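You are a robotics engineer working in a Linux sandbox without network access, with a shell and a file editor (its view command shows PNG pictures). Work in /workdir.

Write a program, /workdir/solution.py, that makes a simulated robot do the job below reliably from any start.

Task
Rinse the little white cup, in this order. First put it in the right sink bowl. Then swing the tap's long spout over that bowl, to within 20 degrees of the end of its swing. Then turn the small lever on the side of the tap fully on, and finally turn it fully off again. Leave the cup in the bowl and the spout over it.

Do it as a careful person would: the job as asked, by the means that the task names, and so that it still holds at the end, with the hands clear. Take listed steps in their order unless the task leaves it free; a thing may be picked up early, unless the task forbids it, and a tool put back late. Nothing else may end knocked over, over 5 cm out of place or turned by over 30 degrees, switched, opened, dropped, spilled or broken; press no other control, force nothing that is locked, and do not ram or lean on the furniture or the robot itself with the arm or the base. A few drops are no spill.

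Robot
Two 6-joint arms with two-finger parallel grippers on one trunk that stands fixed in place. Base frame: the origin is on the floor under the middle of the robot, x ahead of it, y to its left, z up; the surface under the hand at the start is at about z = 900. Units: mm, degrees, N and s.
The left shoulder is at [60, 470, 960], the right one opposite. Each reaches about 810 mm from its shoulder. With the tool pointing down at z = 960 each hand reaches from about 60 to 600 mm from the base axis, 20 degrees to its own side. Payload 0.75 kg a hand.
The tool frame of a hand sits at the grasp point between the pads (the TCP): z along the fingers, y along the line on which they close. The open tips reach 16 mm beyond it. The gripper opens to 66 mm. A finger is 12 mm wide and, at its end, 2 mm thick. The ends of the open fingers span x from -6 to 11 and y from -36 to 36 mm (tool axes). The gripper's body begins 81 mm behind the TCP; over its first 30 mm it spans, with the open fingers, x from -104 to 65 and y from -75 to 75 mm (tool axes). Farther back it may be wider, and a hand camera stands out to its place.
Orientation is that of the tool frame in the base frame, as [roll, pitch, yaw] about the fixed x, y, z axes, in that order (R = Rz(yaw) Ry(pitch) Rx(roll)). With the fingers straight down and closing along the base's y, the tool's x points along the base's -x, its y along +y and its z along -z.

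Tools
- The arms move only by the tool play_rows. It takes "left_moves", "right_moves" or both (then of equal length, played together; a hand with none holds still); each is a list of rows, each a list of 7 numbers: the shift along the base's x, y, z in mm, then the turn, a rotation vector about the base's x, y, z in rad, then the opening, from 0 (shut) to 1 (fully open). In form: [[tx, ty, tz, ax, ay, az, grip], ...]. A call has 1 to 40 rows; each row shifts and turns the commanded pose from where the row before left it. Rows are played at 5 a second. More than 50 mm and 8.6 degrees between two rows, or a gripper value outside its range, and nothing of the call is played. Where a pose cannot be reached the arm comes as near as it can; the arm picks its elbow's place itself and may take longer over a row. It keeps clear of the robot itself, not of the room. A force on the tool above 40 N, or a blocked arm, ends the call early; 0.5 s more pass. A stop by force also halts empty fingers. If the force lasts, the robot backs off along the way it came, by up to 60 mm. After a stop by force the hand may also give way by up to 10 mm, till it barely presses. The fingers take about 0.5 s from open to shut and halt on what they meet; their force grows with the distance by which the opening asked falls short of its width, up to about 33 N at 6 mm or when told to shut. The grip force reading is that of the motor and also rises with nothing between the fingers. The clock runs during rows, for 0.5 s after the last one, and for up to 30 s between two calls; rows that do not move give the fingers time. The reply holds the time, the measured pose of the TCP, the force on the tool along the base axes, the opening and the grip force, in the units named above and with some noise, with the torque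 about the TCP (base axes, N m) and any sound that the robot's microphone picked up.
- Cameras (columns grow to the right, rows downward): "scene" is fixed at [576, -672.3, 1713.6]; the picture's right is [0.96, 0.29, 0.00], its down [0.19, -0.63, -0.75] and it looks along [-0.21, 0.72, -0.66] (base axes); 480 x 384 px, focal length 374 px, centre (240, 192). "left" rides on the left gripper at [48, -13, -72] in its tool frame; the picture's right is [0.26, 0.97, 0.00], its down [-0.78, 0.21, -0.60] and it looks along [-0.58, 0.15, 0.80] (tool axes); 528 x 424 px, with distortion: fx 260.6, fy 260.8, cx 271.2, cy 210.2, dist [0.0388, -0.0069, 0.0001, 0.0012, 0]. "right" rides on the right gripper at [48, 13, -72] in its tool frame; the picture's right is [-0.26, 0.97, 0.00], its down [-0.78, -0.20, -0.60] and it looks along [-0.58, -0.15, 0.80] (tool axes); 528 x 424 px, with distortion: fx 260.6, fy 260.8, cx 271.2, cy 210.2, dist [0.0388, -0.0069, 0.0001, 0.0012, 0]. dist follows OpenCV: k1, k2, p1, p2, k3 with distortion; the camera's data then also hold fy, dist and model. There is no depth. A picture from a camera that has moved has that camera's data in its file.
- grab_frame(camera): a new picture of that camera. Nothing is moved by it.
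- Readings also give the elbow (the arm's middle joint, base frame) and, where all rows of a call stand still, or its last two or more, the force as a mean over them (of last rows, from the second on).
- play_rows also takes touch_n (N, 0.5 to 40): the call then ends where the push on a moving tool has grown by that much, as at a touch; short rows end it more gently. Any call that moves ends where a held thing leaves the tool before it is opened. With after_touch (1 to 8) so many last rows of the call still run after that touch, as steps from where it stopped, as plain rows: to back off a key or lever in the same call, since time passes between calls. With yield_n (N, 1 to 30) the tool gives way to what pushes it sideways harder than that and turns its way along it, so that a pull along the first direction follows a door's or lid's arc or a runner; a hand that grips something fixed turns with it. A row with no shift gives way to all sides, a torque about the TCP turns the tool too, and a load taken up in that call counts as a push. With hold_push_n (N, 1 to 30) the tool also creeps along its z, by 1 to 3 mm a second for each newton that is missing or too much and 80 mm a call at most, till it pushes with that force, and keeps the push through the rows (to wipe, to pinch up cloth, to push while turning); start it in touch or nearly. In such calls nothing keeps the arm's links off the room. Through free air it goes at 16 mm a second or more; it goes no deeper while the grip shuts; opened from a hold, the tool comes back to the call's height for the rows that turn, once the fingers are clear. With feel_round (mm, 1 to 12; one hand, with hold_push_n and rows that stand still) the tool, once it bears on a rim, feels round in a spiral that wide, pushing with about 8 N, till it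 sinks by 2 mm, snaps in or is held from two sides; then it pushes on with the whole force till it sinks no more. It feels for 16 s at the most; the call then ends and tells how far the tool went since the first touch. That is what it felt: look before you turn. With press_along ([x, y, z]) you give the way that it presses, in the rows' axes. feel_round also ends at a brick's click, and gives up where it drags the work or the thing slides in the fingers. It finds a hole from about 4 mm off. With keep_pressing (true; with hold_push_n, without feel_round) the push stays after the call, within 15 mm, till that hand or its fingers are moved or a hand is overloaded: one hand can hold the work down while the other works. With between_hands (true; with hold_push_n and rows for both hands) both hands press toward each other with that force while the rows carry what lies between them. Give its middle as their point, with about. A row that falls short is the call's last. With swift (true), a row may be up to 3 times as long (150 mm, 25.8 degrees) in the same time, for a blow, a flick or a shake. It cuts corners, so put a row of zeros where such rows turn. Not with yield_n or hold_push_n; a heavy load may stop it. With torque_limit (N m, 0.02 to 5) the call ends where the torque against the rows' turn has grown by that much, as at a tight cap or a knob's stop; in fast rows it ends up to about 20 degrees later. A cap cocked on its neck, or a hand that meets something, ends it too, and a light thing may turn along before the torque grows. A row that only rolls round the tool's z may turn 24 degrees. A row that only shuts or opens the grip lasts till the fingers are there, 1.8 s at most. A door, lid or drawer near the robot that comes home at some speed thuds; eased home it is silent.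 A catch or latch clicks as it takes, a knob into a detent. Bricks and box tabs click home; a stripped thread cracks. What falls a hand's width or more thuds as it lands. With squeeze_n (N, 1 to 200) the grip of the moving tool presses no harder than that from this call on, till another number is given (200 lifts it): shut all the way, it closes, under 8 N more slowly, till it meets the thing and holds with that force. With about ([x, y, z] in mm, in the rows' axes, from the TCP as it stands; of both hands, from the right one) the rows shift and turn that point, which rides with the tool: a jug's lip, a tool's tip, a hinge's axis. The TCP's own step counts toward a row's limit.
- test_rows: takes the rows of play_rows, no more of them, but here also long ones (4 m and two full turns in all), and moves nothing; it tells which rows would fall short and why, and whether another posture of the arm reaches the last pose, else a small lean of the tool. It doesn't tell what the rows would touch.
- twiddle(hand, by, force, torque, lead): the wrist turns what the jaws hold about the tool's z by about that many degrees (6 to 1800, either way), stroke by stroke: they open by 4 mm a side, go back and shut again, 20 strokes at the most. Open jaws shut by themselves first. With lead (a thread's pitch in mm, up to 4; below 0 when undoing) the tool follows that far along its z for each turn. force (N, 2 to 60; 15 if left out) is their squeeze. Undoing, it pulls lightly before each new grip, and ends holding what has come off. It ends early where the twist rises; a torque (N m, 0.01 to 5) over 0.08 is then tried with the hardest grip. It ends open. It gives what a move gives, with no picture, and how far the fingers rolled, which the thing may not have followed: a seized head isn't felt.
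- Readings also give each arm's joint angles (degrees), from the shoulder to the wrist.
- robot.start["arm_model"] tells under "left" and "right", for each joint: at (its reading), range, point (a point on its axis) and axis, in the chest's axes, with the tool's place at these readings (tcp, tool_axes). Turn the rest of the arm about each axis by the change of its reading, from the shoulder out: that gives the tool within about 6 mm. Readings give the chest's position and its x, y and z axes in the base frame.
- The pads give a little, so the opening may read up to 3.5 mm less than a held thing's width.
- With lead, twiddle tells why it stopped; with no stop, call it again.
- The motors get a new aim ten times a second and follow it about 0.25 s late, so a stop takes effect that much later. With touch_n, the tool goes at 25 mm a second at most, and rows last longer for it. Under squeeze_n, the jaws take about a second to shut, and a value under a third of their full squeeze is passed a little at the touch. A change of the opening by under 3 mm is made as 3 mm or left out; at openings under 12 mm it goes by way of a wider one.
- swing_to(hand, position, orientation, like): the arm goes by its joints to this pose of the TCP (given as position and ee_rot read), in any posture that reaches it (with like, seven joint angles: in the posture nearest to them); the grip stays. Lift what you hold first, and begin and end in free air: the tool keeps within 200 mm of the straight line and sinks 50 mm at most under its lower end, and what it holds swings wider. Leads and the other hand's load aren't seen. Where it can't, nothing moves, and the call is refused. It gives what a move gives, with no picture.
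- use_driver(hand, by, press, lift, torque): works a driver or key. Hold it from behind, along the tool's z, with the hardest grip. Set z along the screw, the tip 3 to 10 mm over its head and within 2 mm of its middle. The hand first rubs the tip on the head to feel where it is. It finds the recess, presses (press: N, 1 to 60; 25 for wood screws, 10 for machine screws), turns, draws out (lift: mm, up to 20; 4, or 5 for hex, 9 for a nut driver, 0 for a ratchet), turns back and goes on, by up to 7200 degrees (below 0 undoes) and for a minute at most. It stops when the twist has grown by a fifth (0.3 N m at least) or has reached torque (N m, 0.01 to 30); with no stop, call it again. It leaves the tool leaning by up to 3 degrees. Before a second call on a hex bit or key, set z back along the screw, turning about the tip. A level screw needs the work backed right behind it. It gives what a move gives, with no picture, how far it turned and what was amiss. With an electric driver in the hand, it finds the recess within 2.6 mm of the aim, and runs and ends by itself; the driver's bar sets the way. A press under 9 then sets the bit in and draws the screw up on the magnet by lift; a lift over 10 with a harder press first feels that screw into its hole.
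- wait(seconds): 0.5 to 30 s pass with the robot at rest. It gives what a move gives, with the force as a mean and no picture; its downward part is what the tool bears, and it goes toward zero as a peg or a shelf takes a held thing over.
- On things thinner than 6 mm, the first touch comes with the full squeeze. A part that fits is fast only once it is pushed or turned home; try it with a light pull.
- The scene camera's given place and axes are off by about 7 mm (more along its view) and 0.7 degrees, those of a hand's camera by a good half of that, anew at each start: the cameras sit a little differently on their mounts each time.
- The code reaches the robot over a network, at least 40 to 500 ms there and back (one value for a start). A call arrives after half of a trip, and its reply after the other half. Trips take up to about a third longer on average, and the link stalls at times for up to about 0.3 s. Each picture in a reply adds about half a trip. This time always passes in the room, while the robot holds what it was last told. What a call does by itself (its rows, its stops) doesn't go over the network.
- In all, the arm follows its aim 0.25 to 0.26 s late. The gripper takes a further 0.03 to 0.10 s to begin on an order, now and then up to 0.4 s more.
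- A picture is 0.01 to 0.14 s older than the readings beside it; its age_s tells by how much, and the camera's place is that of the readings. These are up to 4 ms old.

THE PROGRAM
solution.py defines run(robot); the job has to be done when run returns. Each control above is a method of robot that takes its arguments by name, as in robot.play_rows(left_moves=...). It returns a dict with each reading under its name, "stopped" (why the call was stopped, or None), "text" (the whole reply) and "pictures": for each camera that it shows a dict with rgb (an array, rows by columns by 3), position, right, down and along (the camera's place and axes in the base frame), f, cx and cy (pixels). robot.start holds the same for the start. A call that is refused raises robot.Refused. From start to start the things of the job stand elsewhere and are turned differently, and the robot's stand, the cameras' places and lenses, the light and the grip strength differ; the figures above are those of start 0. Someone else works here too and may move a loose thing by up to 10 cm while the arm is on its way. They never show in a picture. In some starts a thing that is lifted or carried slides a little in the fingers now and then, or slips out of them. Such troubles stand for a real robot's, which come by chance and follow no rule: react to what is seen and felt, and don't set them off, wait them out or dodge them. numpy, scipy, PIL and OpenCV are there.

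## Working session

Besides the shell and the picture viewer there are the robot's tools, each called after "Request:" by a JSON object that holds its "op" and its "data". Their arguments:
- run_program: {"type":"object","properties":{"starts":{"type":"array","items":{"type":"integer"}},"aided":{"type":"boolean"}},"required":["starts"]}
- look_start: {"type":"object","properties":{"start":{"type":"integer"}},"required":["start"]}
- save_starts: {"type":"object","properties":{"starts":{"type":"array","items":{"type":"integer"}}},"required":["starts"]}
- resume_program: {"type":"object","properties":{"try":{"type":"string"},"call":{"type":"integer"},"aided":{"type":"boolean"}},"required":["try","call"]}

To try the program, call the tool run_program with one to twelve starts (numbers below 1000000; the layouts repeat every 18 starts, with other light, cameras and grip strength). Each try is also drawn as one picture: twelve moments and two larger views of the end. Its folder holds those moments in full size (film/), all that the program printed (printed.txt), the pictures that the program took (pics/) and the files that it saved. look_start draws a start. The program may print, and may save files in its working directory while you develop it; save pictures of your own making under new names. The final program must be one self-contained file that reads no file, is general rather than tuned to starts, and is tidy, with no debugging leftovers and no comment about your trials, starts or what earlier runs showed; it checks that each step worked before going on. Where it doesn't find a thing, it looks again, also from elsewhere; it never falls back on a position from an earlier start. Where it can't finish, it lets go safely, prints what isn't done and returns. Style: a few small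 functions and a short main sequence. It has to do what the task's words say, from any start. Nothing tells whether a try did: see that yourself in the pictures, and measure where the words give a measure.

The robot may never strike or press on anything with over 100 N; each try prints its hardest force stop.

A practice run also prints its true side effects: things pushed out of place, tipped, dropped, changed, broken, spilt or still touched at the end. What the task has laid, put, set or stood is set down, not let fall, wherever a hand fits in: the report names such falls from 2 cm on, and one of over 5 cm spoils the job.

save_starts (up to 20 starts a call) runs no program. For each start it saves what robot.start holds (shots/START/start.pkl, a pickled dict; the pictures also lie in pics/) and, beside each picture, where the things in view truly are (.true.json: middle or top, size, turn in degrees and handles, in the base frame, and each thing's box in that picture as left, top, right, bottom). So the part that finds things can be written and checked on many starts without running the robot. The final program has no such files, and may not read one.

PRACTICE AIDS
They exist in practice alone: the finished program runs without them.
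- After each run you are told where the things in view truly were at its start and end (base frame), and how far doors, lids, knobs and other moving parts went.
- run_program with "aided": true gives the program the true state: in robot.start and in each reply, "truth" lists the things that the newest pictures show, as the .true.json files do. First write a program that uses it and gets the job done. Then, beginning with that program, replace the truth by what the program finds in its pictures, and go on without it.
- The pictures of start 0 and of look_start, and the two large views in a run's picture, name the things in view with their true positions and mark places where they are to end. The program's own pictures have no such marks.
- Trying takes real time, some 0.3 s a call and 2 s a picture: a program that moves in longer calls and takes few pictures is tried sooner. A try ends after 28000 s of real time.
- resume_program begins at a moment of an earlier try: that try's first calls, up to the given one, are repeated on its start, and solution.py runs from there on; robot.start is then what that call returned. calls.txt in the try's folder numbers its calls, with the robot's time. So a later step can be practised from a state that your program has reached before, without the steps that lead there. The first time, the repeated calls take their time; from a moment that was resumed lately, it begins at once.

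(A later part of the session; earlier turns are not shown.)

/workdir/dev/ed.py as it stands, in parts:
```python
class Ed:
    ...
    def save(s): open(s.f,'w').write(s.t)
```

Request:
{"op": "run_program", "data": {"starts": [86,87,88,89,90,91,92,93,94,95,96,97]}}

```text
start 86: the program ran to its end; ended at 184 s after 98 calls; force stops 0; side effects: none; picture: runs/037_start86/film.png
truly, at the start (base frame, mm): kahawa cup middle [322.0, -242.0, 927.0], turned -173.0 degrees; sink right top [490.0, 55.0, 754.0], turned -90.0 degrees; sink swivel spout middle [630.0, 241.0, 1136.0], turned to -10.0 degrees (shut -50.0, open 50.0); sink tap lever middle [695.0, 181.0, 969.0], turned to 0.0 degrees (shut 0.0, open 50.0); microwave door middle [379.0, -595.0, 1021.0], turned to 0.0 degrees (shut 0.0, open 100.0); tea glass middle [405.0, -280.0, 943.0], turned -90.0 degrees; microwave timer middle [231.0, -721.0, 965.0], turned to 0.0 degrees (shut 0.0, open 180.0); microwave middle [457.0, -723.0, 1017.0], turned -134.0 degrees; sandwich maker plug middle [240.0, 783.0, 921.0], turned 142.0 degrees; white plate middle [688.0, -375.0, 1168.0], turned 0.0 degrees; white plate middle [688.0, -341.0, 1168.0], turned 0.0 degrees; flask stopper middle [528.0, 815.0, 1142.0], turned -30.0 degrees; white plate middle [688.0, -307.0, 1168.0], turned 0.0 degrees; white plate middle [688.0, -273.0, 1168.0], turned 0.0 degrees; dish rack middle [686.0, -290.0, 1054.0], turned -90.0 degrees; vacuum flask middle [543.0, 806.0, 1011.0], turned -30.0 degrees
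truly, at the end (base frame, mm): kahawa cup middle [512.0, 14.0, 778.0], turned -122.0 degrees; sink right top [490.0, 55.0, 754.0], turned -90.0 degrees; sink swivel spout middle [653.0, 180.0, 1136.0], turned to 50.0 degrees (shut -50.0, open 50.0); sink tap lever middle [695.0, 181.0, 969.0], turned to -0.0 degrees (shut 0.0, open 50.0); microwave door middle [379.0, -595.0, 1021.0], turned to 0.0 degrees (shut 0.0, open 100.0); tea glass middle [405.0, -280.0, 943.0], turned -90.0 degrees; microwave middle [457.0, -723.0, 1017.0], turned -134.0 degrees; white plate middle [688.0, -375.0, 1168.0], turned 0.0 degrees; sandwich maker plug middle [240.0, 783.0, 921.0], turned 142.0 degrees; white plate middle [688.0, -341.0, 1168.0], turned 0.0 degrees; white plate middle [688.0, -307.0, 1168.0], turned 0.0 degrees; white plate middle [688.0, -273.0, 1168.0], turned 0.0 degrees; dish rack middle [686.0, -290.0, 1054.0], turned -90.0 degrees; vacuum flask middle [543.0, 806.0, 1011.0], turned -30.0 degrees; white plate middle [688.0, -239.0, 1168.0], turned 0.0 degrees
truly, parts that move: sink swivel spout turns from -50 (shut) to 50 (open) degrees: -10 at the start, -10 to 50 on the way, 50 at the end; sink tap lever turns from 0 (shut) to 50 (open) degrees: 0 at the start, 0 to 50 on the way, -0 at the end; microwave door turns from 0 (shut) to 100 (open) degrees: 0 at the start, 0 to 0 on the way, 0 at the end; microwave timer turns from 0 (shut) to 180 (open) degrees: 0 at the start, 0 to 0 on the way, 0 at the end; right sink cupboard door turns from 0 (shut) to 95 (open) degrees: 0 at the start, 0 to 0 on the way, 0 at the end

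start 87: the program ran to its end; ended at 204 s after 103 calls; force stops 0; side effects: none; picture: runs/037_start87/film.png
truly, at the start (base frame, mm): kahawa cup middle [521.0, -256.0, 927.0], turned -71.0 degrees; sink right top [540.0, 55.0, 754.0], turned -90.0 degrees; sink swivel spout middle [680.0, 241.0, 1136.0], turned to -10.0 degrees (shut -50.0, open 50.0); sink tap lever middle [745.0, 181.0, 969.0], turned to 0.0 degrees (shut 0.0, open 50.0); microwave door middle [429.0, -595.0, 1021.0], turned to 0.0 degrees (shut 0.0, open 100.0); tea glass middle [390.0, -344.0, 943.0], turned -90.0 degrees; microwave power middle [281.0, -721.0, 1040.0], turned to 100.0 degrees (shut 0.0, open 100.0); microwave timer middle [281.0, -721.0, 965.0], turned to 0.0 degrees (shut 0.0, open 180.0); microwave middle [507.0, -723.0, 1017.0], turned -134.0 degrees; sandwich maker plug middle [290.0, 783.0, 921.0], turned 142.0 degrees; white plate middle [738.0, -375.0, 1168.0], turned 0.0 degrees
truly, at the end (base frame, mm): kahawa cup middle [558.0, 37.0, 783.0], turned -2.0 degrees; sink right top [540.0, 55.0, 754.0], turned -90.0 degrees; sink swivel spout middle [680.0, 241.0, 1136.0], turned to -10.0 degrees (shut -50.0, open 50.0); sink tap lever middle [745.0, 181.0, 969.0], turned to 0.0 degrees (shut 0.0, open 50.0); microwave door middle [429.0, -595.0, 1021.0], turned to 0.0 degrees (shut 0.0, open 100.0); microwave power middle [281.0, -721.0, 1040.0], turned to 100.0 degrees (shut 0.0, open 100.0); tea glass middle [390.0, -344.0, 943.0], turned -90.0 degrees; microwave timer middle [281.0, -721.0, 965.0], turned to 0.0 degrees (shut 0.0, open 180.0); microwave middle [507.0, -723.0, 1017.0], turned -134.0 degrees; sandwich maker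 plug middle [290.0, 783.0, 921.0], turned 142.0 degrees
truly, parts that move: sink swivel spout turns from -50 (shut) to 50 (open) degrees: -10 at the start, -10 to -10 on the way, -10 at the end; sink tap lever turns from 0 (shut) to 50 (open) degrees: 0 at the start, 0 to 0 on the way, 0 at the end; microwave door turns from 0 (shut) to 100 (open) degrees: 0 at the start, 0 to 0 on the way, 0 at the end; microwave power turns from 0 (shut) to 100 (open) degrees: 100 at the start, 100 to 100 on the way, 100 at the end; microwave timer turns from 0 (shut) to 180 (open) degrees: 0 at the start, 0 to 0 on the way, 0 at the end; right sink cupboard door turns from 0 (shut) to 95 (open) degrees: 0 at the start, 0 to 0 on the way, 0 at the end
Looking again: the cup slipped out of the fingers.
Looking again: the cup was not found.
Looking again: the cup was not found.
Looking again: the cup was not found.
Looking again: the cup was not found.
Looking again: the cup was not found.
Not done: the cup, the spout and the lever; no attempt worked.

start 88: the program ran to its end; ended at 166 s after 99 calls; force stops 1, the hardest at 40 N; side effects: none; picture: runs/037_start88/film.png
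truly, at the start (base frame, mm): kahawa cup middle [423.0, -296.0, 927.0], turned 123.0 degrees; sink right top [490.0, 55.0, 754.0], turned -90.0 degrees; sink swivel spout middle [630.0, 241.0, 1136.0], turned to -10.0 degrees (shut -50.0, open 50.0); sink tap lever middle [695.0, 181.0, 969.0], turned to 0.0 degrees (shut 0.0, open 50.0); microwave door middle [379.0, -595.0, 1021.0], turned to 0.0 degrees (shut 0.0, open 100.0); tea glass middle [340.0, -401.0, 943.0], turned -90.0 degrees; microwave middle [457.0, -723.0, 1017.0], turned -134.0 degrees; sandwich maker plug middle [240.0, 783.0, 921.0], turned 142.0 degrees; white plate middle [688.0, -375.0, 1168.0], turned 0.0 degrees; white plate middle [688.0, -341.0, 1168.0], turned 0.0 degrees; flask stopper middle [528.0, 815.0, 1142.0], turned -30.0 degrees; white plate middle [688.0, -307.0, 1168.0], turned 0.0 degrees; white plate middle [688.0, -273.0, 1168.0], turned 0.0 degrees; dish rack middle [686.0, -290.0, 1054.0], turned -90.0 degrees; vacuum flask middle [543.0, 806.0, 1011.0], turned -30.0 degrees
truly, at the end (base frame, mm): kahawa cup middle [522.0, 31.0, 778.0], turned -167.0 degrees; sink swivel spout middle [653.0, 180.0, 1136.0], turned to 50.0 degrees (shut -50.0, open 50.0); sink tap lever middle [695.0, 181.0, 969.0], turned to -0.0 degrees (shut 0.0, open 50.0); microwave door middle [379.0, -595.0, 1021.0], turned to 0.0 degrees (shut 0.0, open 100.0); tea glass middle [340.0, -401.0, 943.0], turned -90.0 degrees; microwave middle [457.0, -723.0, 1017.0], turned -134.0 degrees; sandwich maker plug middle [240.0, 783.0, 921.0], turned 142.0 degrees; white plate middle [688.0, -375.0, 1168.0], turned 0.0 degrees; white plate middle [688.0, -341.0, 1168.0], turned 0.0 degrees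; flask stopper middle [528.0, 815.0, 1142.0], turned -30.0 degrees; white plate middle [688.0, -307.0, 1168.0], turned 0.0 degrees; white plate middle [688.0, -273.0, 1168.0], turned 0.0 degrees; dish rack middle [686.0, -290.0, 1054.0], turned -90.0 degrees; vacuum flask middle [543.0, 806.0, 1011.0], turned -30.0 degrees; white plate middle [688.0, -239.0, 1168.0], turned 0.0 degrees
truly, parts that move: sink swivel spout turns from -50 (shut) to 50 (open) degrees: -10 at the start, -10 to 50 on the way, 50 at the end; sink tap lever turns from 0 (shut) to 50 (open) degrees: 0 at the start, 0 to 50 on the way, -0 at the end; microwave door turns from 0 (shut) to 100 (open) degrees: 0 at the start, 0 to 0 on the way, 0 at the end

start 89: the program ran to its end; ended at 158 s after 101 calls; force stops 0; side effects: none; picture: runs/037_start89/film.png
truly, at the start (base frame, mm): kahawa cup middle [416.0, -187.0, 927.0], turned 160.0 degrees; sink right top [490.0, 55.0, 754.0], turned -90.0 degrees; sink swivel spout middle [630.0, 241.0, 1136.0], turned to -10.0 degrees (shut -50.0, open 50.0); sink tap lever middle [695.0, 181.0, 969.0], turned to 0.0 degrees (shut 0.0, open 50.0); microwave door middle [379.0, -595.0, 1021.0], turned to 0.0 degrees (shut 0.0, open 100.0); microwave power middle [231.0, -721.0, 1040.0], turned to 100.0 degrees (shut 0.0, open 100.0); tea glass middle [373.0, -280.0, 943.0], turned -90.0 degrees; microwave timer middle [231.0, -721.0, 965.0], turned to 0.0 degrees (shut 0.0, open 180.0); microwave middle [457.0, -723.0, 1017.0], turned -134.0 degrees; sandwich maker plug middle [240.0, 783.0, 921.0], turned 142.0 degrees; white plate middle [688.0, -375.0, 1168.0], turned 0.0 degrees; white plate middle [688.0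, -341.0, 1168.0], turned 0.0 degrees; flask stopper middle [528.0, 815.0, 1142.0], turned -30.0 degrees; white plate middle [688.0, -307.0, 1168.0], turned 0.0 degrees; white plate middle [688.0, -273.0, 1168.0], turned 0.0 degrees; dish rack middle [686.0, -290.0, 1054.0], turned -90.0 degrees
truly, at the end (base frame, mm): kahawa cup middle [523.0, 41.0, 778.0], turned -135.0 degrees; sink right top [490.0, 55.0, 754.0], turned -90.0 degrees; sink swivel spout middle [652.0, 181.0, 1136.0], turned to 48.5 degrees (shut -50.0, open 50.0); sink tap lever middle [695.0, 181.0, 969.0], turned to -0.0 degrees (shut 0.0, open 50.0); microwave door middle [379.0, -595.0, 1021.0], turned to 0.0 degrees (shut 0.0, open 100.0); tea glass middle [373.0, -280.0, 943.0], turned -90.0 degrees; microwave timer middle [231.0, -721.0, 965.0], turned to 0.0 degrees (shut 0.0, open 180.0); microwave middle [457.0, -723.0, 1017.0], turned -134.0 degrees; white plate middle [688.0, -375.0, 1168.0], turned 0.0 degrees; white plate middle [688.0, -341.0, 1168.0], turned 0.0 degrees; white plate middle [688.0, -307.0, 1168.0], turned 0.0 degrees; white plate middle [688.0, -273.0, 1168.0], turned 0.0 degrees; dish rack middle [686.0, -290.0, 1054.0], turned -90.0 degrees
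truly, parts that move: sink swivel spout turns from -50 (shut) to 50 (open) degrees: -10 at the start, -10 to 48.5 on the way, 48.5 at the end; sink tap lever turns from 0 (shut) to 50 (open) degrees: 0 at the start, 0 to 50 on the way, -0 at the end; microwave door turns from 0 (shut) to 100 (open) degrees: 0 at the start, 0 to 0 on the way, 0 at the end; microwave power turns from 0 (shut) to 100 (open) degrees: 100 at the start, 100 to 100 on the way, 100 at the end; microwave timer turns from 0 (shut) to 180 (open) degrees: 0 at the start, 0 to 0 on the way, 0 at the end

start 90: the program ran to its end; ended at 180 s after 103 calls; force stops 0; side effects: none; picture: runs/037_start90/film.png
truly, at the start (base frame, mm): kahawa cup middle [372.0, -191.0, 927.0], turned -90.0 degrees; sink right top [490.0, 55.0, 754.0], turned -90.0 degrees; sink swivel spout middle [630.0, 241.0, 1136.0], turned to -10.0 degrees (shut -50.0, open 50.0); sink tap lever middle [695.0, 181.0, 969.0], turned to 0.0 degrees (shut 0.0, open 50.0); microwave door middle [379.0, -595.0, 1021.0], turned to 0.0 degrees (shut 0.0, open 100.0); microwave power middle [231.0, -721.0, 1040.0], turned to 100.0 degrees (shut 0.0, open 100.0); microwave timer middle [231.0, -721.0, 965.0], turned to 0.0 degrees (shut 0.0, open 180.0); tea glass middle [442.0, -280.0, 943.0], turned -90.0 degrees; microwave middle [457.0, -723.0, 1017.0], turned -134.0 degrees; sandwich maker plug middle [240.0, 783.0, 921.0], turned 142.0 degrees; white plate middle [688.0, -375.0, 1168.0], turned 0.0 degrees; white plate middle [688.0, -341.0, 1168.0], turned 0.0 degrees; flask stopper middle [528.0, 815.0, 1142.0], turned -30.0 degrees; white plate middle [688.0, -307.0, 1168.0], turned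 0.0 degrees; white plate middle [688.0, -273.0, 1168.0], turned 0.0 degrees; dish rack middle [686.0, -290.0, 1054.0], turned -90.0 degrees
truly, at the end (base frame, mm): kahawa cup middle [530.0, 39.0, 778.0], turned -12.0 degrees; sink right top [490.0, 55.0, 754.0], turned -90.0 degrees; sink swivel spout middle [652.0, 180.0, 1136.0], turned to 49.6 degrees (shut -50.0, open 50.0); sink tap lever middle [695.0, 181.0, 969.0], turned to -0.0 degrees (shut 0.0, open 50.0); microwave door middle [379.0, -595.0, 1021.0], turned to 0.0 degrees (shut 0.0, open 100.0); microwave power middle [231.0, -721.0, 1040.0], turned to 100.0 degrees (shut 0.0, open 100.0); tea glass middle [442.0, -280.0, 943.0], turned -90.0 degrees; microwave timer middle [231.0, -721.0, 965.0], turned to 0.0 degrees (shut 0.0, open 180.0); microwave middle [457.0, -723.0, 1017.0], turned -134.0 degrees; white plate middle [688.0, -375.0, 1168.0], turned 0.0 degrees; white plate middle [688.0, -341.0, 1168.0], turned 0.0 degrees; white plate middle [688.0, -307.0, 1168.0], turned 0.0 degrees; white plate middle [688.0, -273.0, 1168.0], turned 0.0 degrees; dish rack middle [686.0, -290.0, 1054.0], turned -90.0 degrees; white plate middle [688.0, -239.0, 1168.0], turned 0.0 degrees
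truly, parts that move: sink swivel spout turns from -50 (shut) to 50 (open) degrees: -10 at the start, -10 to 49.6 on the way, 49.6 at the end; sink tap lever turns from 0 (shut) to 50 (open) degrees: 0 at the start, 0 to 50 on the way, -0 at the end; microwave door turns from 0 (shut) to 100 (open) degrees: 0 at the start, 0 to 0 on the way, 0 at the end; microwave power turns from 0 (shut) to 100 (open) degrees: 100 at the start, 100 to 100 on the way, 100 at the end; microwave timer turns from 0 (shut) to 180 (open) degrees: 0 at the start, 0 to 0 on the way, 0 at the end; right sink cupboard door turns from 0 (shut) to 95 (open) degrees: 0 at the start, 0 to 0 on the way, 0 at the end

start 91: the program ran to its end; ended at 318 s after 187 calls; force stops 2, the hardest at 40 N; side effects: none; picture: runs/037_start91/film.png
truly, at the start (base frame, mm): kahawa cup middle [372.0, -159.0, 927.0], turned -75.0 degrees; sink right top [540.0, 55.0, 754.0], turned -90.0 degrees; sink swivel spout middle [680.0, 241.0, 1136.0], turned to -10.0 degrees (shut -50.0, open 50.0); sink tap lever middle [745.0, 181.0, 969.0], turned to 0.0 degrees (shut 0.0, open 50.0); microwave door middle [429.0, -595.0, 1021.0], turned to 0.0 degrees (shut 0.0, open 100.0); tea glass middle [390.0, -312.0, 943.0], turned -90.0 degrees; microwave timer middle [281.0, -721.0, 965.0], turned to 0.0 degrees (shut 0.0, open 180.0); microwave middle [507.0, -723.0, 1017.0], turned -134.0 degrees; sandwich maker plug middle [290.0, 783.0, 921.0], turned 142.0 degrees; flask stopper middle [578.0, 815.0, 1142.0], turned -30.0 degrees; white plate middle [738.0, -375.0, 1168.0], turned 0.0 degrees
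truly, at the end (base frame, mm): kahawa cup middle [550.0, 13.0, 778.0], turned -31.0 degrees; sink swivel spout middle [703.0, 180.0, 1136.0], turned to 50.0 degrees (shut -50.0, open 50.0); sink tap lever middle [745.0, 181.0, 969.0], turned to 0.1 degrees (shut 0.0, open 50.0); microwave door middle [429.0, -595.0, 1021.0], turned to 0.0 degrees (shut 0.0, open 100.0); tea glass middle [390.0, -312.0, 943.0], turned -90.0 degrees; microwave timer middle [281.0, -721.0, 965.0], turned to 0.0 degrees (shut 0.0, open 180.0); microwave middle [507.0, -723.0, 1017.0], turned -134.0 degrees; sandwich maker plug middle [290.0, 783.0, 921.0], turned 142.0 degrees
truly, parts that move: sink swivel spout turns from -50 (shut) to 50 (open) degrees: -10 at the start, -10 to 50 on the way, 50 at the end; sink tap lever turns from 0 (shut) to 50 (open) degrees: 0 at the start, 0 to 50 on the way, 0.1 at the end; microwave door turns from 0 (shut) to 100 (open) degrees: 0 at the start, 0 to 0 on the way, 0 at the end; microwave timer turns from 0 (shut) to 180 (open) degrees: 0 at the start, 0 to 0 on the way, 0 at the end; right sink cupboard door turns from 0 (shut) to 95 (open) degrees: 0 at the start, 0 to 0 on the way, 0 at the end
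Looking again: the cup was no longer where it had been seen.
Looking again: the left hand was stopped on its way.
Not done: turning the tap fully off; the lever stands at 2 degrees, not at 0.

start 92: the program ran to its end; ended at 172 s after 101 calls; force stops 0; side effects: none; picture: runs/037_start92/film.png
truly, at the start (base frame, mm): kahawa cup middle [419.0, -175.0, 927.0], turned 7.0 degrees; sink right top [490.0, 55.0, 754.0], turned -90.0 degrees; sink swivel spout middle [630.0, 241.0, 1136.0], turned to -10.0 degrees (shut -50.0, open 50.0); sink tap lever middle [695.0, 181.0, 969.0], turned to 0.0 degrees (shut 0.0, open 50.0); microwave door middle [379.0, -595.0, 1021.0], turned to 0.0 degrees (shut 0.0, open 100.0); microwave power middle [231.0, -721.0, 1040.0], turned to 100.0 degrees (shut 0.0, open 100.0); microwave timer middle [231.0, -721.0, 965.0], turned to 0.0 degrees (shut 0.0, open 180.0); microwave middle [457.0, -723.0, 1017.0], turned -134.0 degrees; tea glass middle [516.0, -280.0, 943.0], turned -90.0 degrees; white plate middle [688.0, -375.0, 1168.0], turned 0.0 degrees; white plate middle [688.0, -341.0, 1168.0], turned 0.0 degrees; flask stopper middle [528.0, 815.0, 1142.0], turned -30.0 degrees; white plate middle [688.0, -307.0, 1168.0], turned 0.0 degrees; white plate middle [688.0, -273.0, 1168.0], turned 0.0 degrees; dish rack middle [686.0, -290.0, 1054.0], turned -90.0 degrees; vacuum flask middle [543.0, 806.0, 1011.0], turned -30.0 degrees
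truly, at the end (base frame, mm): kahawa cup middle [529.0, 33.0, 778.0], turned 66.0 degrees; sink right top [490.0, 55.0, 754.0], turned -90.0 degrees; sink swivel spout middle [651.0, 181.0, 1136.0], turned to 48.3 degrees (shut -50.0, open 50.0); sink tap lever middle [695.0, 181.0, 969.0], turned to -0.0 degrees (shut 0.0, open 50.0); microwave door middle [379.0, -595.0, 1021.0], turned to 0.0 degrees (shut 0.0, open 100.0); microwave power middle [231.0, -721.0, 1040.0], turned to 100.0 degrees (shut 0.0, open 100.0); microwave timer middle [231.0, -721.0, 965.0], turned to 0.0 degrees (shut 0.0, open 180.0); microwave middle [457.0, -723.0, 1017.0], turned -134.0 degrees; tea glass middle [516.0, -280.0, 943.0], turned -90.0 degrees; white plate middle [688.0, -375.0, 1168.0], turned 0.0 degrees; white plate middle [688.0, -341.0, 1168.0], turned 0.0 degrees; white plate middle [688.0, -307.0, 1168.0], turned 0.0 degrees; white plate middle [688.0, -273.0, 1168.0], turned 0.0 degrees; dish rack middle [686.0, -290.0, 1054.0], turned -90.0 degrees
truly, parts that move: sink swivel spout turns from -50 (shut) to 50 (open) degrees: -10 at the start, -10 to 48.3 on the way, 48.3 at the end; sink tap lever turns from 0 (shut) to 50 (open) degrees: 0 at the start, 0 to 50 on the way, -0 at the end; microwave door turns from 0 (shut) to 100 (open) degrees: 0 at the start, 0 to 0 on the way, 0 at the end; microwave power turns from 0 (shut) to 100 (open) degrees: 100 at the start, 100 to 100 on the way, 100 at the end; microwave timer turns from 0 (shut) to 180 (open) degrees: 0 at the start, 0 to 0 on the way, 0 at the end

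start 93: the program ran to its end; ended at 188 s after 103 calls; force stops 0; side effects: none; picture: runs/037_start93/film.png
truly, at the start (base frame, mm): kahawa cup middle [388.0, -167.0, 927.0], turned 102.0 degrees; sink right top [490.0, 55.0, 754.0], turned -90.0 degrees; sink swivel spout middle [630.0, 241.0, 1136.0], turned to -10.0 degrees (shut -50.0, open 50.0); sink tap lever middle [695.0, 181.0, 969.0], turned to 0.0 degrees (shut 0.0, open 50.0); microwave door middle [379.0, -595.0, 1021.0], turned to 0.0 degrees (shut 0.0, open 100.0); tea glass middle [340.0, -335.0, 943.0], turned -90.0 degrees; microwave middle [457.0, -723.0, 1017.0], turned -134.0 degrees; sandwich maker plug middle [240.0, 783.0, 921.0], turned 142.0 degrees; white plate middle [688.0, -375.0, 1168.0], turned 0.0 degrees; white plate middle [688.0, -341.0, 1168.0], turned 0.0 degrees; flask stopper middle [528.0, 815.0, 1142.0], turned -30.0 degrees; white plate middle [688.0, -307.0, 1168.0], turned 0.0 degrees; white plate middle [688.0, -273.0, 1168.0], turned 0.0 degrees; dish rack middle [686.0, -290.0, 1054.0], turned -90.0 degrees; vacuum flask middle [543.0, 806.0, 1011.0], turned -30.0 degrees
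truly, at the end (base frame, mm): kahawa cup middle [510.0, 10.0, 778.0], turned 157.0 degrees; sink right top [490.0, 55.0, 754.0], turned -90.0 degrees; sink swivel spout middle [652.0, 181.0, 1136.0], turned to 48.9 degrees (shut -50.0, open 50.0); sink tap lever middle [695.0, 181.0, 969.0], turned to -0.0 degrees (shut 0.0, open 50.0); microwave door middle [379.0, -595.0, 1021.0], turned to 0.0 degrees (shut 0.0, open 100.0); tea glass middle [340.0, -335.0, 943.0], turned -90.0 degrees; microwave middle [457.0, -723.0, 1017.0], turned -134.0 degrees; white plate middle [688.0, -375.0, 1168.0], turned 0.0 degrees; sandwich maker plug middle [240.0, 783.0, 921.0], turned 142.0 degrees; white plate middle [688.0, -341.0, 1168.0], turned 0.0 degrees; white plate middle [688.0, -307.0, 1168.0], turned 0.0 degrees; flask stopper middle [528.0, 815.0, 1142.0], turned -30.0 degrees; white plate middle [688.0, -273.0, 1168.0], turned 0.0 degrees; dish rack middle [686.0, -290.0, 1054.0], turned -90.0 degrees
truly, parts that move: sink swivel spout turns from -50 (shut) to 50 (open) degrees: -10 at the start, -10 to 48.9 on the way, 48.9 at the end; sink tap lever turns from 0 (shut) to 50 (open) degrees: 0 at the start, 0 to 50 on the way, -0 at the end; microwave door turns from 0 (shut) to 100 (open) degrees: 0 at the start, 0 to 0 on the way, 0 at the end

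start 94: the program ran to its end; ended at 183 s after 101 calls; force stops 0; side effects: none; picture: runs/037_start94/film.png
truly, at the start (base frame, mm): kahawa cup middle [443.0, -159.0, 927.0], turned -43.0 degrees; sink right top [490.0, 55.0, 754.0], turned -90.0 degrees; sink swivel spout middle [630.0, 241.0, 1136.0], turned to -10.0 degrees (shut -50.0, open 50.0); sink tap lever middle [695.0, 181.0, 969.0], turned to 0.0 degrees (shut 0.0, open 50.0); microwave door middle [379.0, -595.0, 1021.0], turned to 0.0 degrees (shut 0.0, open 100.0); microwave power middle [231.0, -721.0, 1040.0], turned to 100.0 degrees (shut 0.0, open 100.0); microwave timer middle [231.0, -721.0, 965.0], turned to 0.0 degrees (shut 0.0, open 180.0); microwave middle [457.0, -723.0, 1017.0], turned -134.0 degrees; tea glass middle [517.0, -280.0, 943.0], turned -90.0 degrees; white plate middle [688.0, -375.0, 1168.0], turned 0.0 degrees; white plate middle [688.0, -341.0, 1168.0], turned 0.0 degrees; flask stopper middle [528.0, 815.0, 1142.0], turned -30.0 degrees; white plate middle [688.0, -307.0, 1168.0], turned 0.0 degrees; white plate middle [688.0, -273.0, 1168.0], turned 0.0 degrees; dish rack middle [686.0, -290.0, 1054.0], turned -90.0 degrees; vacuum flask middle [543.0, 806.0, 1011.0], turned -30.0 degrees
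truly, at the end (base frame, mm): kahawa cup middle [518.0, 34.0, 778.0], turned 27.0 degrees; sink right top [490.0, 55.0, 754.0], turned -90.0 degrees; sink swivel spout middle [651.0, 181.0, 1136.0], turned to 48.5 degrees (shut -50.0, open 50.0); sink tap lever middle [695.0, 181.0, 969.0], turned to -0.0 degrees (shut 0.0, open 50.0); microwave door middle [379.0, -595.0, 1021.0], turned to 0.0 degrees (shut 0.0, open 100.0); microwave power middle [231.0, -721.0, 1040.0], turned to 100.0 degrees (shut 0.0, open 100.0); microwave timer middle [231.0, -721.0, 965.0], turned to 0.0 degrees (shut 0.0, open 180.0); tea glass middle [517.0, -280.0, 943.0], turned -90.0 degrees; microwave middle [457.0, -723.0, 1017.0], turned -134.0 degrees; white plate middle [688.0, -375.0, 1168.0], turned 0.0 degrees; white plate middle [688.0, -341.0, 1168.0], turned 0.0 degrees; white plate middle [688.0, -307.0, 1168.0], turned 0.0 degrees; white plate middle [688.0, -273.0, 1168.0], turned 0.0 degrees; dish rack middle [686.0, -290.0, 1054.0], turned -90.0 degrees
truly, parts that move: sink swivel spout turns from -50 (shut) to 50 (open) degrees: -10 at the start, -10 to 48.5 on the way, 48.5 at the end; sink tap lever turns from 0 (shut) to 50 (open) degrees: 0 at the start, 0 to 50 on the way, -0 at the end; microwave door turns from 0 (shut) to 100 (open) degrees: 0 at the start, 0 to 0 on the way, 0 at the end; microwave power turns from 0 (shut) to 100 (open) degrees: 100 at the start, 100 to 100 on the way, 100 at the end; microwave timer turns from 0 (shut) to 180 (open) degrees: 0 at the start, 0 to 0 on the way, 0 at the end

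start 95: the program ran to its end; ended at 189 s after 103 calls; force stops 0; side effects: none; picture: runs/037_start95/film.png
truly, at the start (base frame, mm): kahawa cup middle [451.0, -182.0, 927.0], turned -49.0 degrees; sink right top [540.0, 55.0, 754.0], turned -90.0 degrees; sink swivel spout middle [680.0, 241.0, 1136.0], turned to -10.0 degrees (shut -50.0, open 50.0); sink tap lever middle [745.0, 181.0, 969.0], turned to 0.0 degrees (shut 0.0, open 50.0); microwave door middle [429.0, -595.0, 1021.0], turned to 0.0 degrees (shut 0.0, open 100.0); tea glass middle [390.0, -407.0, 943.0], turned -90.0 degrees; microwave timer middle [281.0, -721.0, 965.0], turned to 0.0 degrees (shut 0.0, open 180.0); microwave middle [507.0, -723.0, 1017.0], turned -134.0 degrees; sandwich maker plug middle [290.0, 783.0, 921.0], turned 142.0 degrees; white plate middle [738.0, -375.0, 1168.0], turned 0.0 degrees
truly, at the end (base frame, mm): kahawa cup middle [557.0, 12.0, 778.0], turned 14.0 degrees; sink right top [540.0, 55.0, 754.0], turned -90.0 degrees; sink swivel spout middle [702.0, 181.0, 1136.0], turned to 48.8 degrees (shut -50.0, open 50.0); sink tap lever middle [745.0, 181.0, 969.0], turned to 0.0 degrees (shut 0.0, open 50.0); microwave door middle [429.0, -595.0, 1021.0], turned to 0.0 degrees (shut 0.0, open 100.0); tea glass middle [390.0, -407.0, 943.0], turned -90.0 degrees; microwave power middle [281.0, -721.0, 1040.0], turned to 100.0 degrees (shut 0.0, open 100.0); microwave timer middle [281.0, -721.0, 965.0], turned to 0.0 degrees (shut 0.0, open 180.0); microwave middle [507.0, -723.0, 1017.0], turned -134.0 degrees
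truly, parts that move: sink swivel spout turns from -50 (shut) to 50 (open) degrees: -10 at the start, -10 to 48.8 on the way, 48.8 at the end; sink tap lever turns from 0 (shut) to 50 (open) degrees: 0 at the start, 0 to 50 on the way, 0 at the end; microwave door turns from 0 (shut) to 100 (open) degrees: 0 at the start, 0 to 0 on the way, 0 at the end; microwave timer turns from 0 (shut) to 180 (open) degrees: 0 at the start, 0 to 0 on the way, 0 at the end; right sink cupboard door turns from 0 (shut) to 95 (open) degrees: 0 at the start, 0 to 0 on the way, 0 at the end; microwave power turns from 0 (shut) to 100 (open) degrees: 100 at the start, 100 to 100 on the way, 100 at the end

start 96: the program ran to its end; ended at 151 s after 97 calls; force stops 0; side effects: none; picture: runs/037_start96/film.png
truly, at the start (base frame, mm): kahawa cup middle [421.0, -171.0, 927.0], turned -13.0 degrees; sink right top [490.0, 55.0, 754.0], turned -90.0 degrees; sink swivel spout middle [630.0, 241.0, 1136.0], turned to -10.0 degrees (shut -50.0, open 50.0); sink tap lever middle [695.0, 181.0, 969.0], turned to 0.0 degrees (shut 0.0, open 50.0); microwave door middle [379.0, -595.0, 1021.0], turned to 0.0 degrees (shut 0.0, open 100.0); microwave power middle [231.0, -721.0, 1040.0], turned to 100.0 degrees (shut 0.0, open 100.0); microwave timer middle [231.0, -721.0, 965.0], turned to 0.0 degrees (shut 0.0, open 180.0); microwave middle [457.0, -723.0, 1017.0], turned -134.0 degrees; tea glass middle [535.0, -280.0, 943.0], turned -90.0 degrees; sandwich maker plug middle [240.0, 783.0, 921.0], turned 142.0 degrees; white plate middle [688.0, -375.0, 1168.0], turned 0.0 degrees; white plate middle [688.0, -341.0, 1168.0], turned 0.0 degrees; white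 plate middle [688.0, -307.0, 1168.0], turned 0.0 degrees; white plate middle [688.0, -273.0, 1168.0], turned 0.0 degrees; dish rack middle [686.0, -290.0, 1054.0], turned -90.0 degrees; vacuum flask middle [543.0, 806.0, 1011.0], turned -30.0 degrees
truly, at the end (base frame, mm): kahawa cup middle [520.0, 39.0, 778.0], turned 55.0 degrees; sink right top [490.0, 55.0, 754.0], turned -90.0 degrees; sink swivel spout middle [652.0, 180.0, 1136.0], turned to 49.2 degrees (shut -50.0, open 50.0); sink tap lever middle [695.0, 181.0, 969.0], turned to -0.0 degrees (shut 0.0, open 50.0); microwave door middle [379.0, -595.0, 1021.0], turned to 0.0 degrees (shut 0.0, open 100.0); microwave power middle [231.0, -721.0, 1040.0], turned to 100.0 degrees (shut 0.0, open 100.0); microwave timer middle [231.0, -721.0, 965.0], turned to 0.0 degrees (shut 0.0, open 180.0); microwave middle [457.0, -723.0, 1017.0], turned -134.0 degrees; tea glass middle [535.0, -280.0, 943.0], turned -90.0 degrees; white plate middle [688.0, -375.0, 1168.0], turned 0.0 degrees; white plate middle [688.0, -341.0, 1168.0], turned 0.0 degrees; white plate middle [688.0, -307.0, 1168.0], turned 0.0 degrees; white plate middle [688.0, -273.0, 1168.0], turned 0.0 degrees; dish rack middle [686.0, -290.0, 1054.0], turned -90.0 degrees; white plate middle [688.0, -239.0, 1168.0], turned 0.0 degrees
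truly, parts that move: sink swivel spout turns from -50 (shut) to 50 (open) degrees: -10 at the start, -10 to 49.2 on the way, 49.2 at the end; sink tap lever turns from 0 (shut) to 50 (open) degrees: 0 at the start, 0 to 50 on the way, -0 at the end; microwave door turns from 0 (shut) to 100 (open) degrees: 0 at the start, 0 to 0 on the way, 0 at the end; microwave power turns from 0 (shut) to 100 (open) degrees: 100 at the start, 100 to 100 on the way, 100 at the end; microwave timer turns from 0 (shut) to 180 (open) degrees: 0 at the start, 0 to 0 on the way, 0 at the end

start 97: the program ran to its end; ended at 163 s after 97 calls; force stops 0; side effects: none; picture: runs/037_start97/film.png
truly, at the start (base frame, mm): kahawa cup middle [392.0, -186.0, 927.0], turned 42.0 degrees; sink right top [490.0, 55.0, 754.0], turned -90.0 degrees; sink swivel spout middle [630.0, 241.0, 1136.0], turned to -10.0 degrees (shut -50.0, open 50.0); sink tap lever middle [695.0, 181.0, 969.0], turned to 0.0 degrees (shut 0.0, open 50.0); microwave door middle [379.0, -595.0, 1021.0], turned to 0.0 degrees (shut 0.0, open 100.0); microwave power middle [231.0, -721.0, 1040.0], turned to 100.0 degrees (shut 0.0, open 100.0); tea glass middle [445.0, -280.0, 943.0], turned -90.0 degrees; microwave timer middle [231.0, -721.0, 965.0], turned to 0.0 degrees (shut 0.0, open 180.0); microwave middle [457.0, -723.0, 1017.0], turned -134.0 degrees; white plate middle [688.0, -375.0, 1168.0], turned 0.0 degrees; white plate middle [688.0, -341.0, 1168.0], turned 0.0 degrees; white plate middle [688.0, -307.0, 1168.0], turned 0.0 degrees; white plate middle [688.0, -273.0, 1168.0], turned 0.0 degrees; dish rack middle [686.0, -290.0, 1054.0], turned -90.0 degrees;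 vacuum flask middle [543.0, 806.0, 1011.0], turned -30.0 degrees; white plate middle [688.0, -239.0, 1168.0], turned 0.0 degrees
truly, at the end (base frame, mm): kahawa cup middle [526.0, 21.0, 778.0], turned 103.0 degrees; sink right top [490.0, 55.0, 754.0], turned -90.0 degrees; sink swivel spout middle [650.0, 182.0, 1136.0], turned to 47.2 degrees (shut -50.0, open 50.0); sink tap lever middle [695.0, 181.0, 969.0], turned to -0.0 degrees (shut 0.0, open 50.0); microwave door middle [379.0, -595.0, 1021.0], turned to 0.0 degrees (shut 0.0, open 100.0); microwave power middle [231.0, -721.0, 1040.0], turned to 100.0 degrees (shut 0.0, open 100.0); tea glass middle [445.0, -280.0, 943.0], turned -90.0 degrees; microwave timer middle [231.0, -721.0, 965.0], turned to 0.0 degrees (shut 0.0, open 180.0); microwave middle [457.0, -723.0, 1017.0], turned -134.0 degrees; white plate middle [688.0, -375.0, 1168.0], turned 0.0 degrees; white plate middle [688.0, -341.0, 1168.0], turned 0.0 degrees; white plate middle [688.0, -307.0, 1168.0], turned 0.0 degrees; white plate middle [688.0, -273.0, 1168.0], turned 0.0 degrees; dish rack middle [686.0, -290.0, 1054.0], turned -90.0 degrees
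truly, parts that move: sink swivel spout turns from -50 (shut) to 50 (open) degrees: -10 at the start, -10 to 47.2 on the way, 47.2 at the end; sink tap lever turns from 0 (shut) to 50 (open) degrees: 0 at the start, 0 to 50 on the way, -0 at the end; microwave door turns from 0 (shut) to 100 (open) degrees: 0 at the start, 0 to 0 on the way, 0 at the end; microwave power turns from 0 (shut) to 100 (open) degrees: 100 at the start, 100 to 100 on the way, 100 at the end; microwave timer turns from 0 (shut) to 180 (open) degrees: 0 at the start, 0 to 0 on the way, 0 at the end
```

View /workdir/runs/037_start87/film.png

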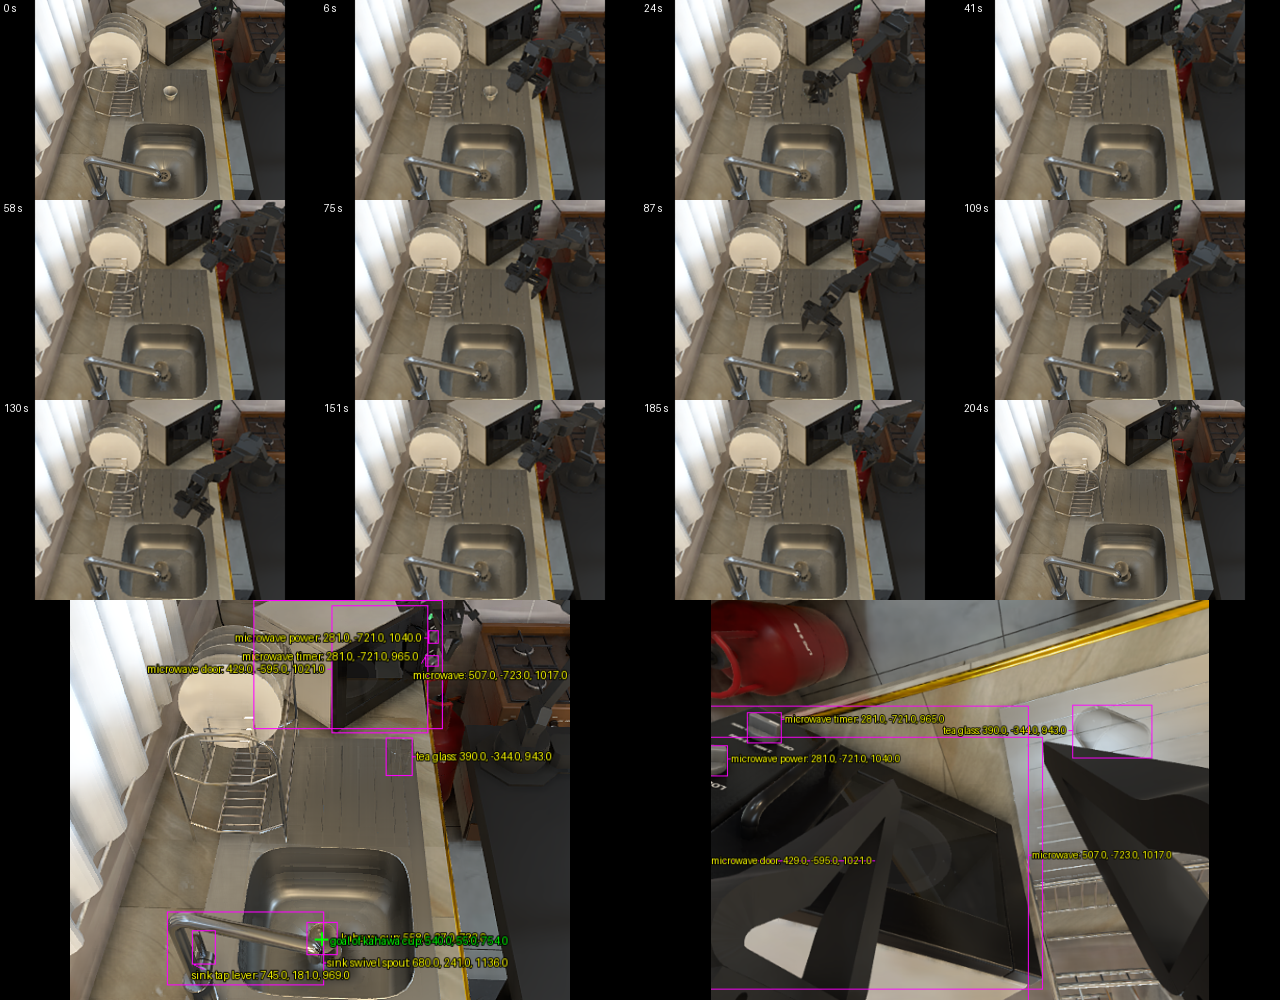

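```bash
cd /workdir/runs/037_start87 && head -45 calls.txt | cut -c1-200; ls pics | tr '\n' ' '; echo; cd ../037_start91; sed -n 60,190p calls.txt | cut -c1-150
```

```text
1 0.1 s grab_frame
2 4.4 s swing_to
3 5.6 s play_rows
4 5.8 s grab_frame
5 6.3 s grab_frame
6 10.0 s play_rows
7 10.2 s grab_frame
8 13.2 s swing_to
9 13.3 s grab_frame
10 17.2 s play_rows
11 18.2 s play_rows
12 18.4 s grab_frame
13 20.6 s play_rows
14 21.6 s play_rows
15 21.8 s grab_frame
16 24.1 s play_rows
17 24.2 s grab_frame
18 26.2 s play_rows
19 26.3 s grab_frame
20 28.2 s play_rows
21 28.3 s grab_frame
22 33.9 s play_rows
23 35.9 s play_rows
24 38.7 s play_rows
25 40.7 s swing_to
26 43.0 s play_rows
27 43.1 s grab_frame
28 43.7 s grab_frame
29 48.8 s play_rows
30 48.9 s grab_frame
31 51.9 s swing_to
32 52.0 s grab_frame
33 57.8 s swing_to
34 57.9 s grab_frame
35 63.4 s swing_to
36 63.5 s grab_frame
37 69.2 s swing_to
38 69.3 s grab_frame
39 74.8 s swing_to
40 74.9 s grab_frame
41 80.1 s play_rows
42 81.0 s swing_to
43 82.3 s play_rows
44 82.4 s grab_frame
45 82.9 s grab_frame
000_left.json 000_left.png 000_right.json 000_right.png 000_scene.json 000_scene.png 001_scene.json 001_scene.png 005_right.json 005_right.png 006_right.json 006_right.png 008_right.json 008_right.png 011_right.json 011_right.png 015_right.json 015_right.png 018_right.json 018_right.png 021_right.json 021_right.png 023_right.json 023_right.png 025_right.json 025_right.png 033_right.json 033_right.png 034_right.json 034_right.png 037_right.json 037_right.png 039_right.json 039_right.png 042_right.json 042_right.png 045_right.json 045_right.png 048_right.json 048_right.png 051_right.json 051_right.png 056_right.json 056_right.png 057_right.json 057_right.png 060_right.json 060_right.png 062_right.json 062_right.png 065_right.json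 065_right.png 067_right.json 067_right.png 072_right.json 072_right.png 073_right.json 073_right.png 076_right.json 076_right.png 078_right.json 078_right.png 081_right.json 081_right.png 083_right.json 083_right.png 086_right.json 086_right.png 088_right.json 088_right.png 093_right.json 093_right.png 094_right.json 094_right.png 096_right.json 096_right.png 099_right.json 099_right.png 101_right.json 101_right.png 103_right.json 103_right.png 108_right.json 108_right.png 109_right.json 109_right.png 112_right.json 112_right.png 114_right.json 114_right.png 116_right.json 116_right.png 119_right.json 119_right.png 121_right.json 121_right.png 124_right.json 124_right.png 
60 103.3 s play_rows
61 104.6 s play_rows
62 106.0 s swing_to
63 106.2 s grab_frame
64 107.1 s grab_frame
65 107.4 s grab_frame
66 108.5 s swing_to
67 108.7 s grab_frame
68 109.6 s grab_frame
69 109.9 s grab_frame
70 113.0 s swing_to
71 113.2 s grab_frame
72 115.7 s play_rows
73 115.8 s grab_frame
74 118.1 s play_rows
75 119.2 s play_rows
76 120.3 s play_rows
77 122.2 s play_rows
78 123.4 s play_rows
79 126.9 s play_rows
80 130.6 s play_rows
81 135.1 s play_rows
82 136.6 s play_rows
83 139.2 s play_rows
84 140.7 s play_rows
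85 143.5 s swing_to
86 143.7 s grab_frame
87 144.7 s grab_frame
88 145.1 s grab_frame
89 146.1 s swing_to
90 146.3 s grab_frame
91 147.3 s grab_frame
92 147.5 s grab_frame
93 150.6 s swing_to
94 150.8 s grab_frame
95 153.4 s play_rows
96 153.5 s grab_frame
97 156.2 s play_rows
98 157.2 s play_rows
99 159.1 s play_rows
100 160.2 s play_rows
101 163.7 s play_rows
102 167.3 s play_rows
103 173.2 s play_rows
104 174.6 s play_rows
105 177.1 s play_rows
106 178.6 s play_rows
107 181.5 s swing_to
108 181.7 s grab_frame
109 182.6 s grab_frame
110 182.8 s grab_frame
111 185.9 s swing_to
112 186.1 s grab_frame
113 188.6 s play_rows
114 188.7 s grab_frame
115 191.1 s play_rows
116 192.9 s play_rows
117 194.0 s play_rows
118 197.7 s play_rows
119 201.4 s play_rows
120 203.0 s play_rows
121 204.5 s play_rows
122 206.9 s play_rows
123 208.4 s play_rows
124 211.4 s swing_to
125 211.5 s grab_frame
126 212.6 s grab_frame
127 212.8 s grab_frame
128 215.9 s swing_to
129 216.1 s grab_frame
130 218.5 s play_rows
131 218.7 s grab_frame
132 220.8 s play_rows
133 221.9 s play_rows
134 223.7 s play_rows
135 224.9 s play_rows
136 226.0 s play_rows
137 229.7 s play_rows
138 231.0 s play_rows
139 232.4 s play_rows
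140 234.9 s play_rows
141 236.4 s play_rows
142 239.3 s swing_to
143 239.5 s grab_frame
144 240.5 s grab_frame
145 240.7 s grab_frame
146 243.8 s swing_to
147 244.0 s grab_frame
148 246.5 s play_rows
149 246.7 s grab_frame
150 249.2 s play_rows
151 250.3 s play_rows
152 252.2 s play_rows
153 255.8 s play_rows
154 259.5 s play_rows
155 266.9 s play_rows
156 269.2 s play_rows
157 271.7 s play_rows
158 273.2 s play_rows
159 276.1 s swing_to
160 276.3 s grab_frame
161 277.2 s grab_frame
162 277.5 s grab_frame
163 280.6 s swing_to
164 280.8 s grab_frame
165 283.5 s play_rows
166 283.7 s grab_frame
167 285.9 s play_rows
168 287.0 s play_rows
169 289.1 s play_rows
170 290.1 s play_rows
171 291.2 s play_rows
172 294.9 s play_rows
173 298.6 s play_rows
174 300.1 s play_rows
175 301.5 s play_rows
176 304.0 s play_rows
177 305.5 s play_rows
178 308.5 s swing_to
179 308.6 s grab_frame
180 309.6 s grab_frame
181 309.9 s grab_frame
182 310.9 s swing_to
183 311.1 s grab_frame
184 312.1 s grab_frame
185 312.4 s grab_frame
186 315.1 s swing_to
187 317.5 s swing_to
```

```bash
cd /workdir/dev && python - <<'EOF'
from PIL import Image
d='../runs/037_start87/pics/'
ns=['021','023','025','037','048','051']
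W=Image.new('RGB',(528*3,424*2))
for i,n in enumerate(ns): W.paste(Image.open(d+n+'_right.png').convert('RGB'),(528*(i%3),424*(i//3)))
W.save('a.png')
EOF
```

```text
(no output)
```

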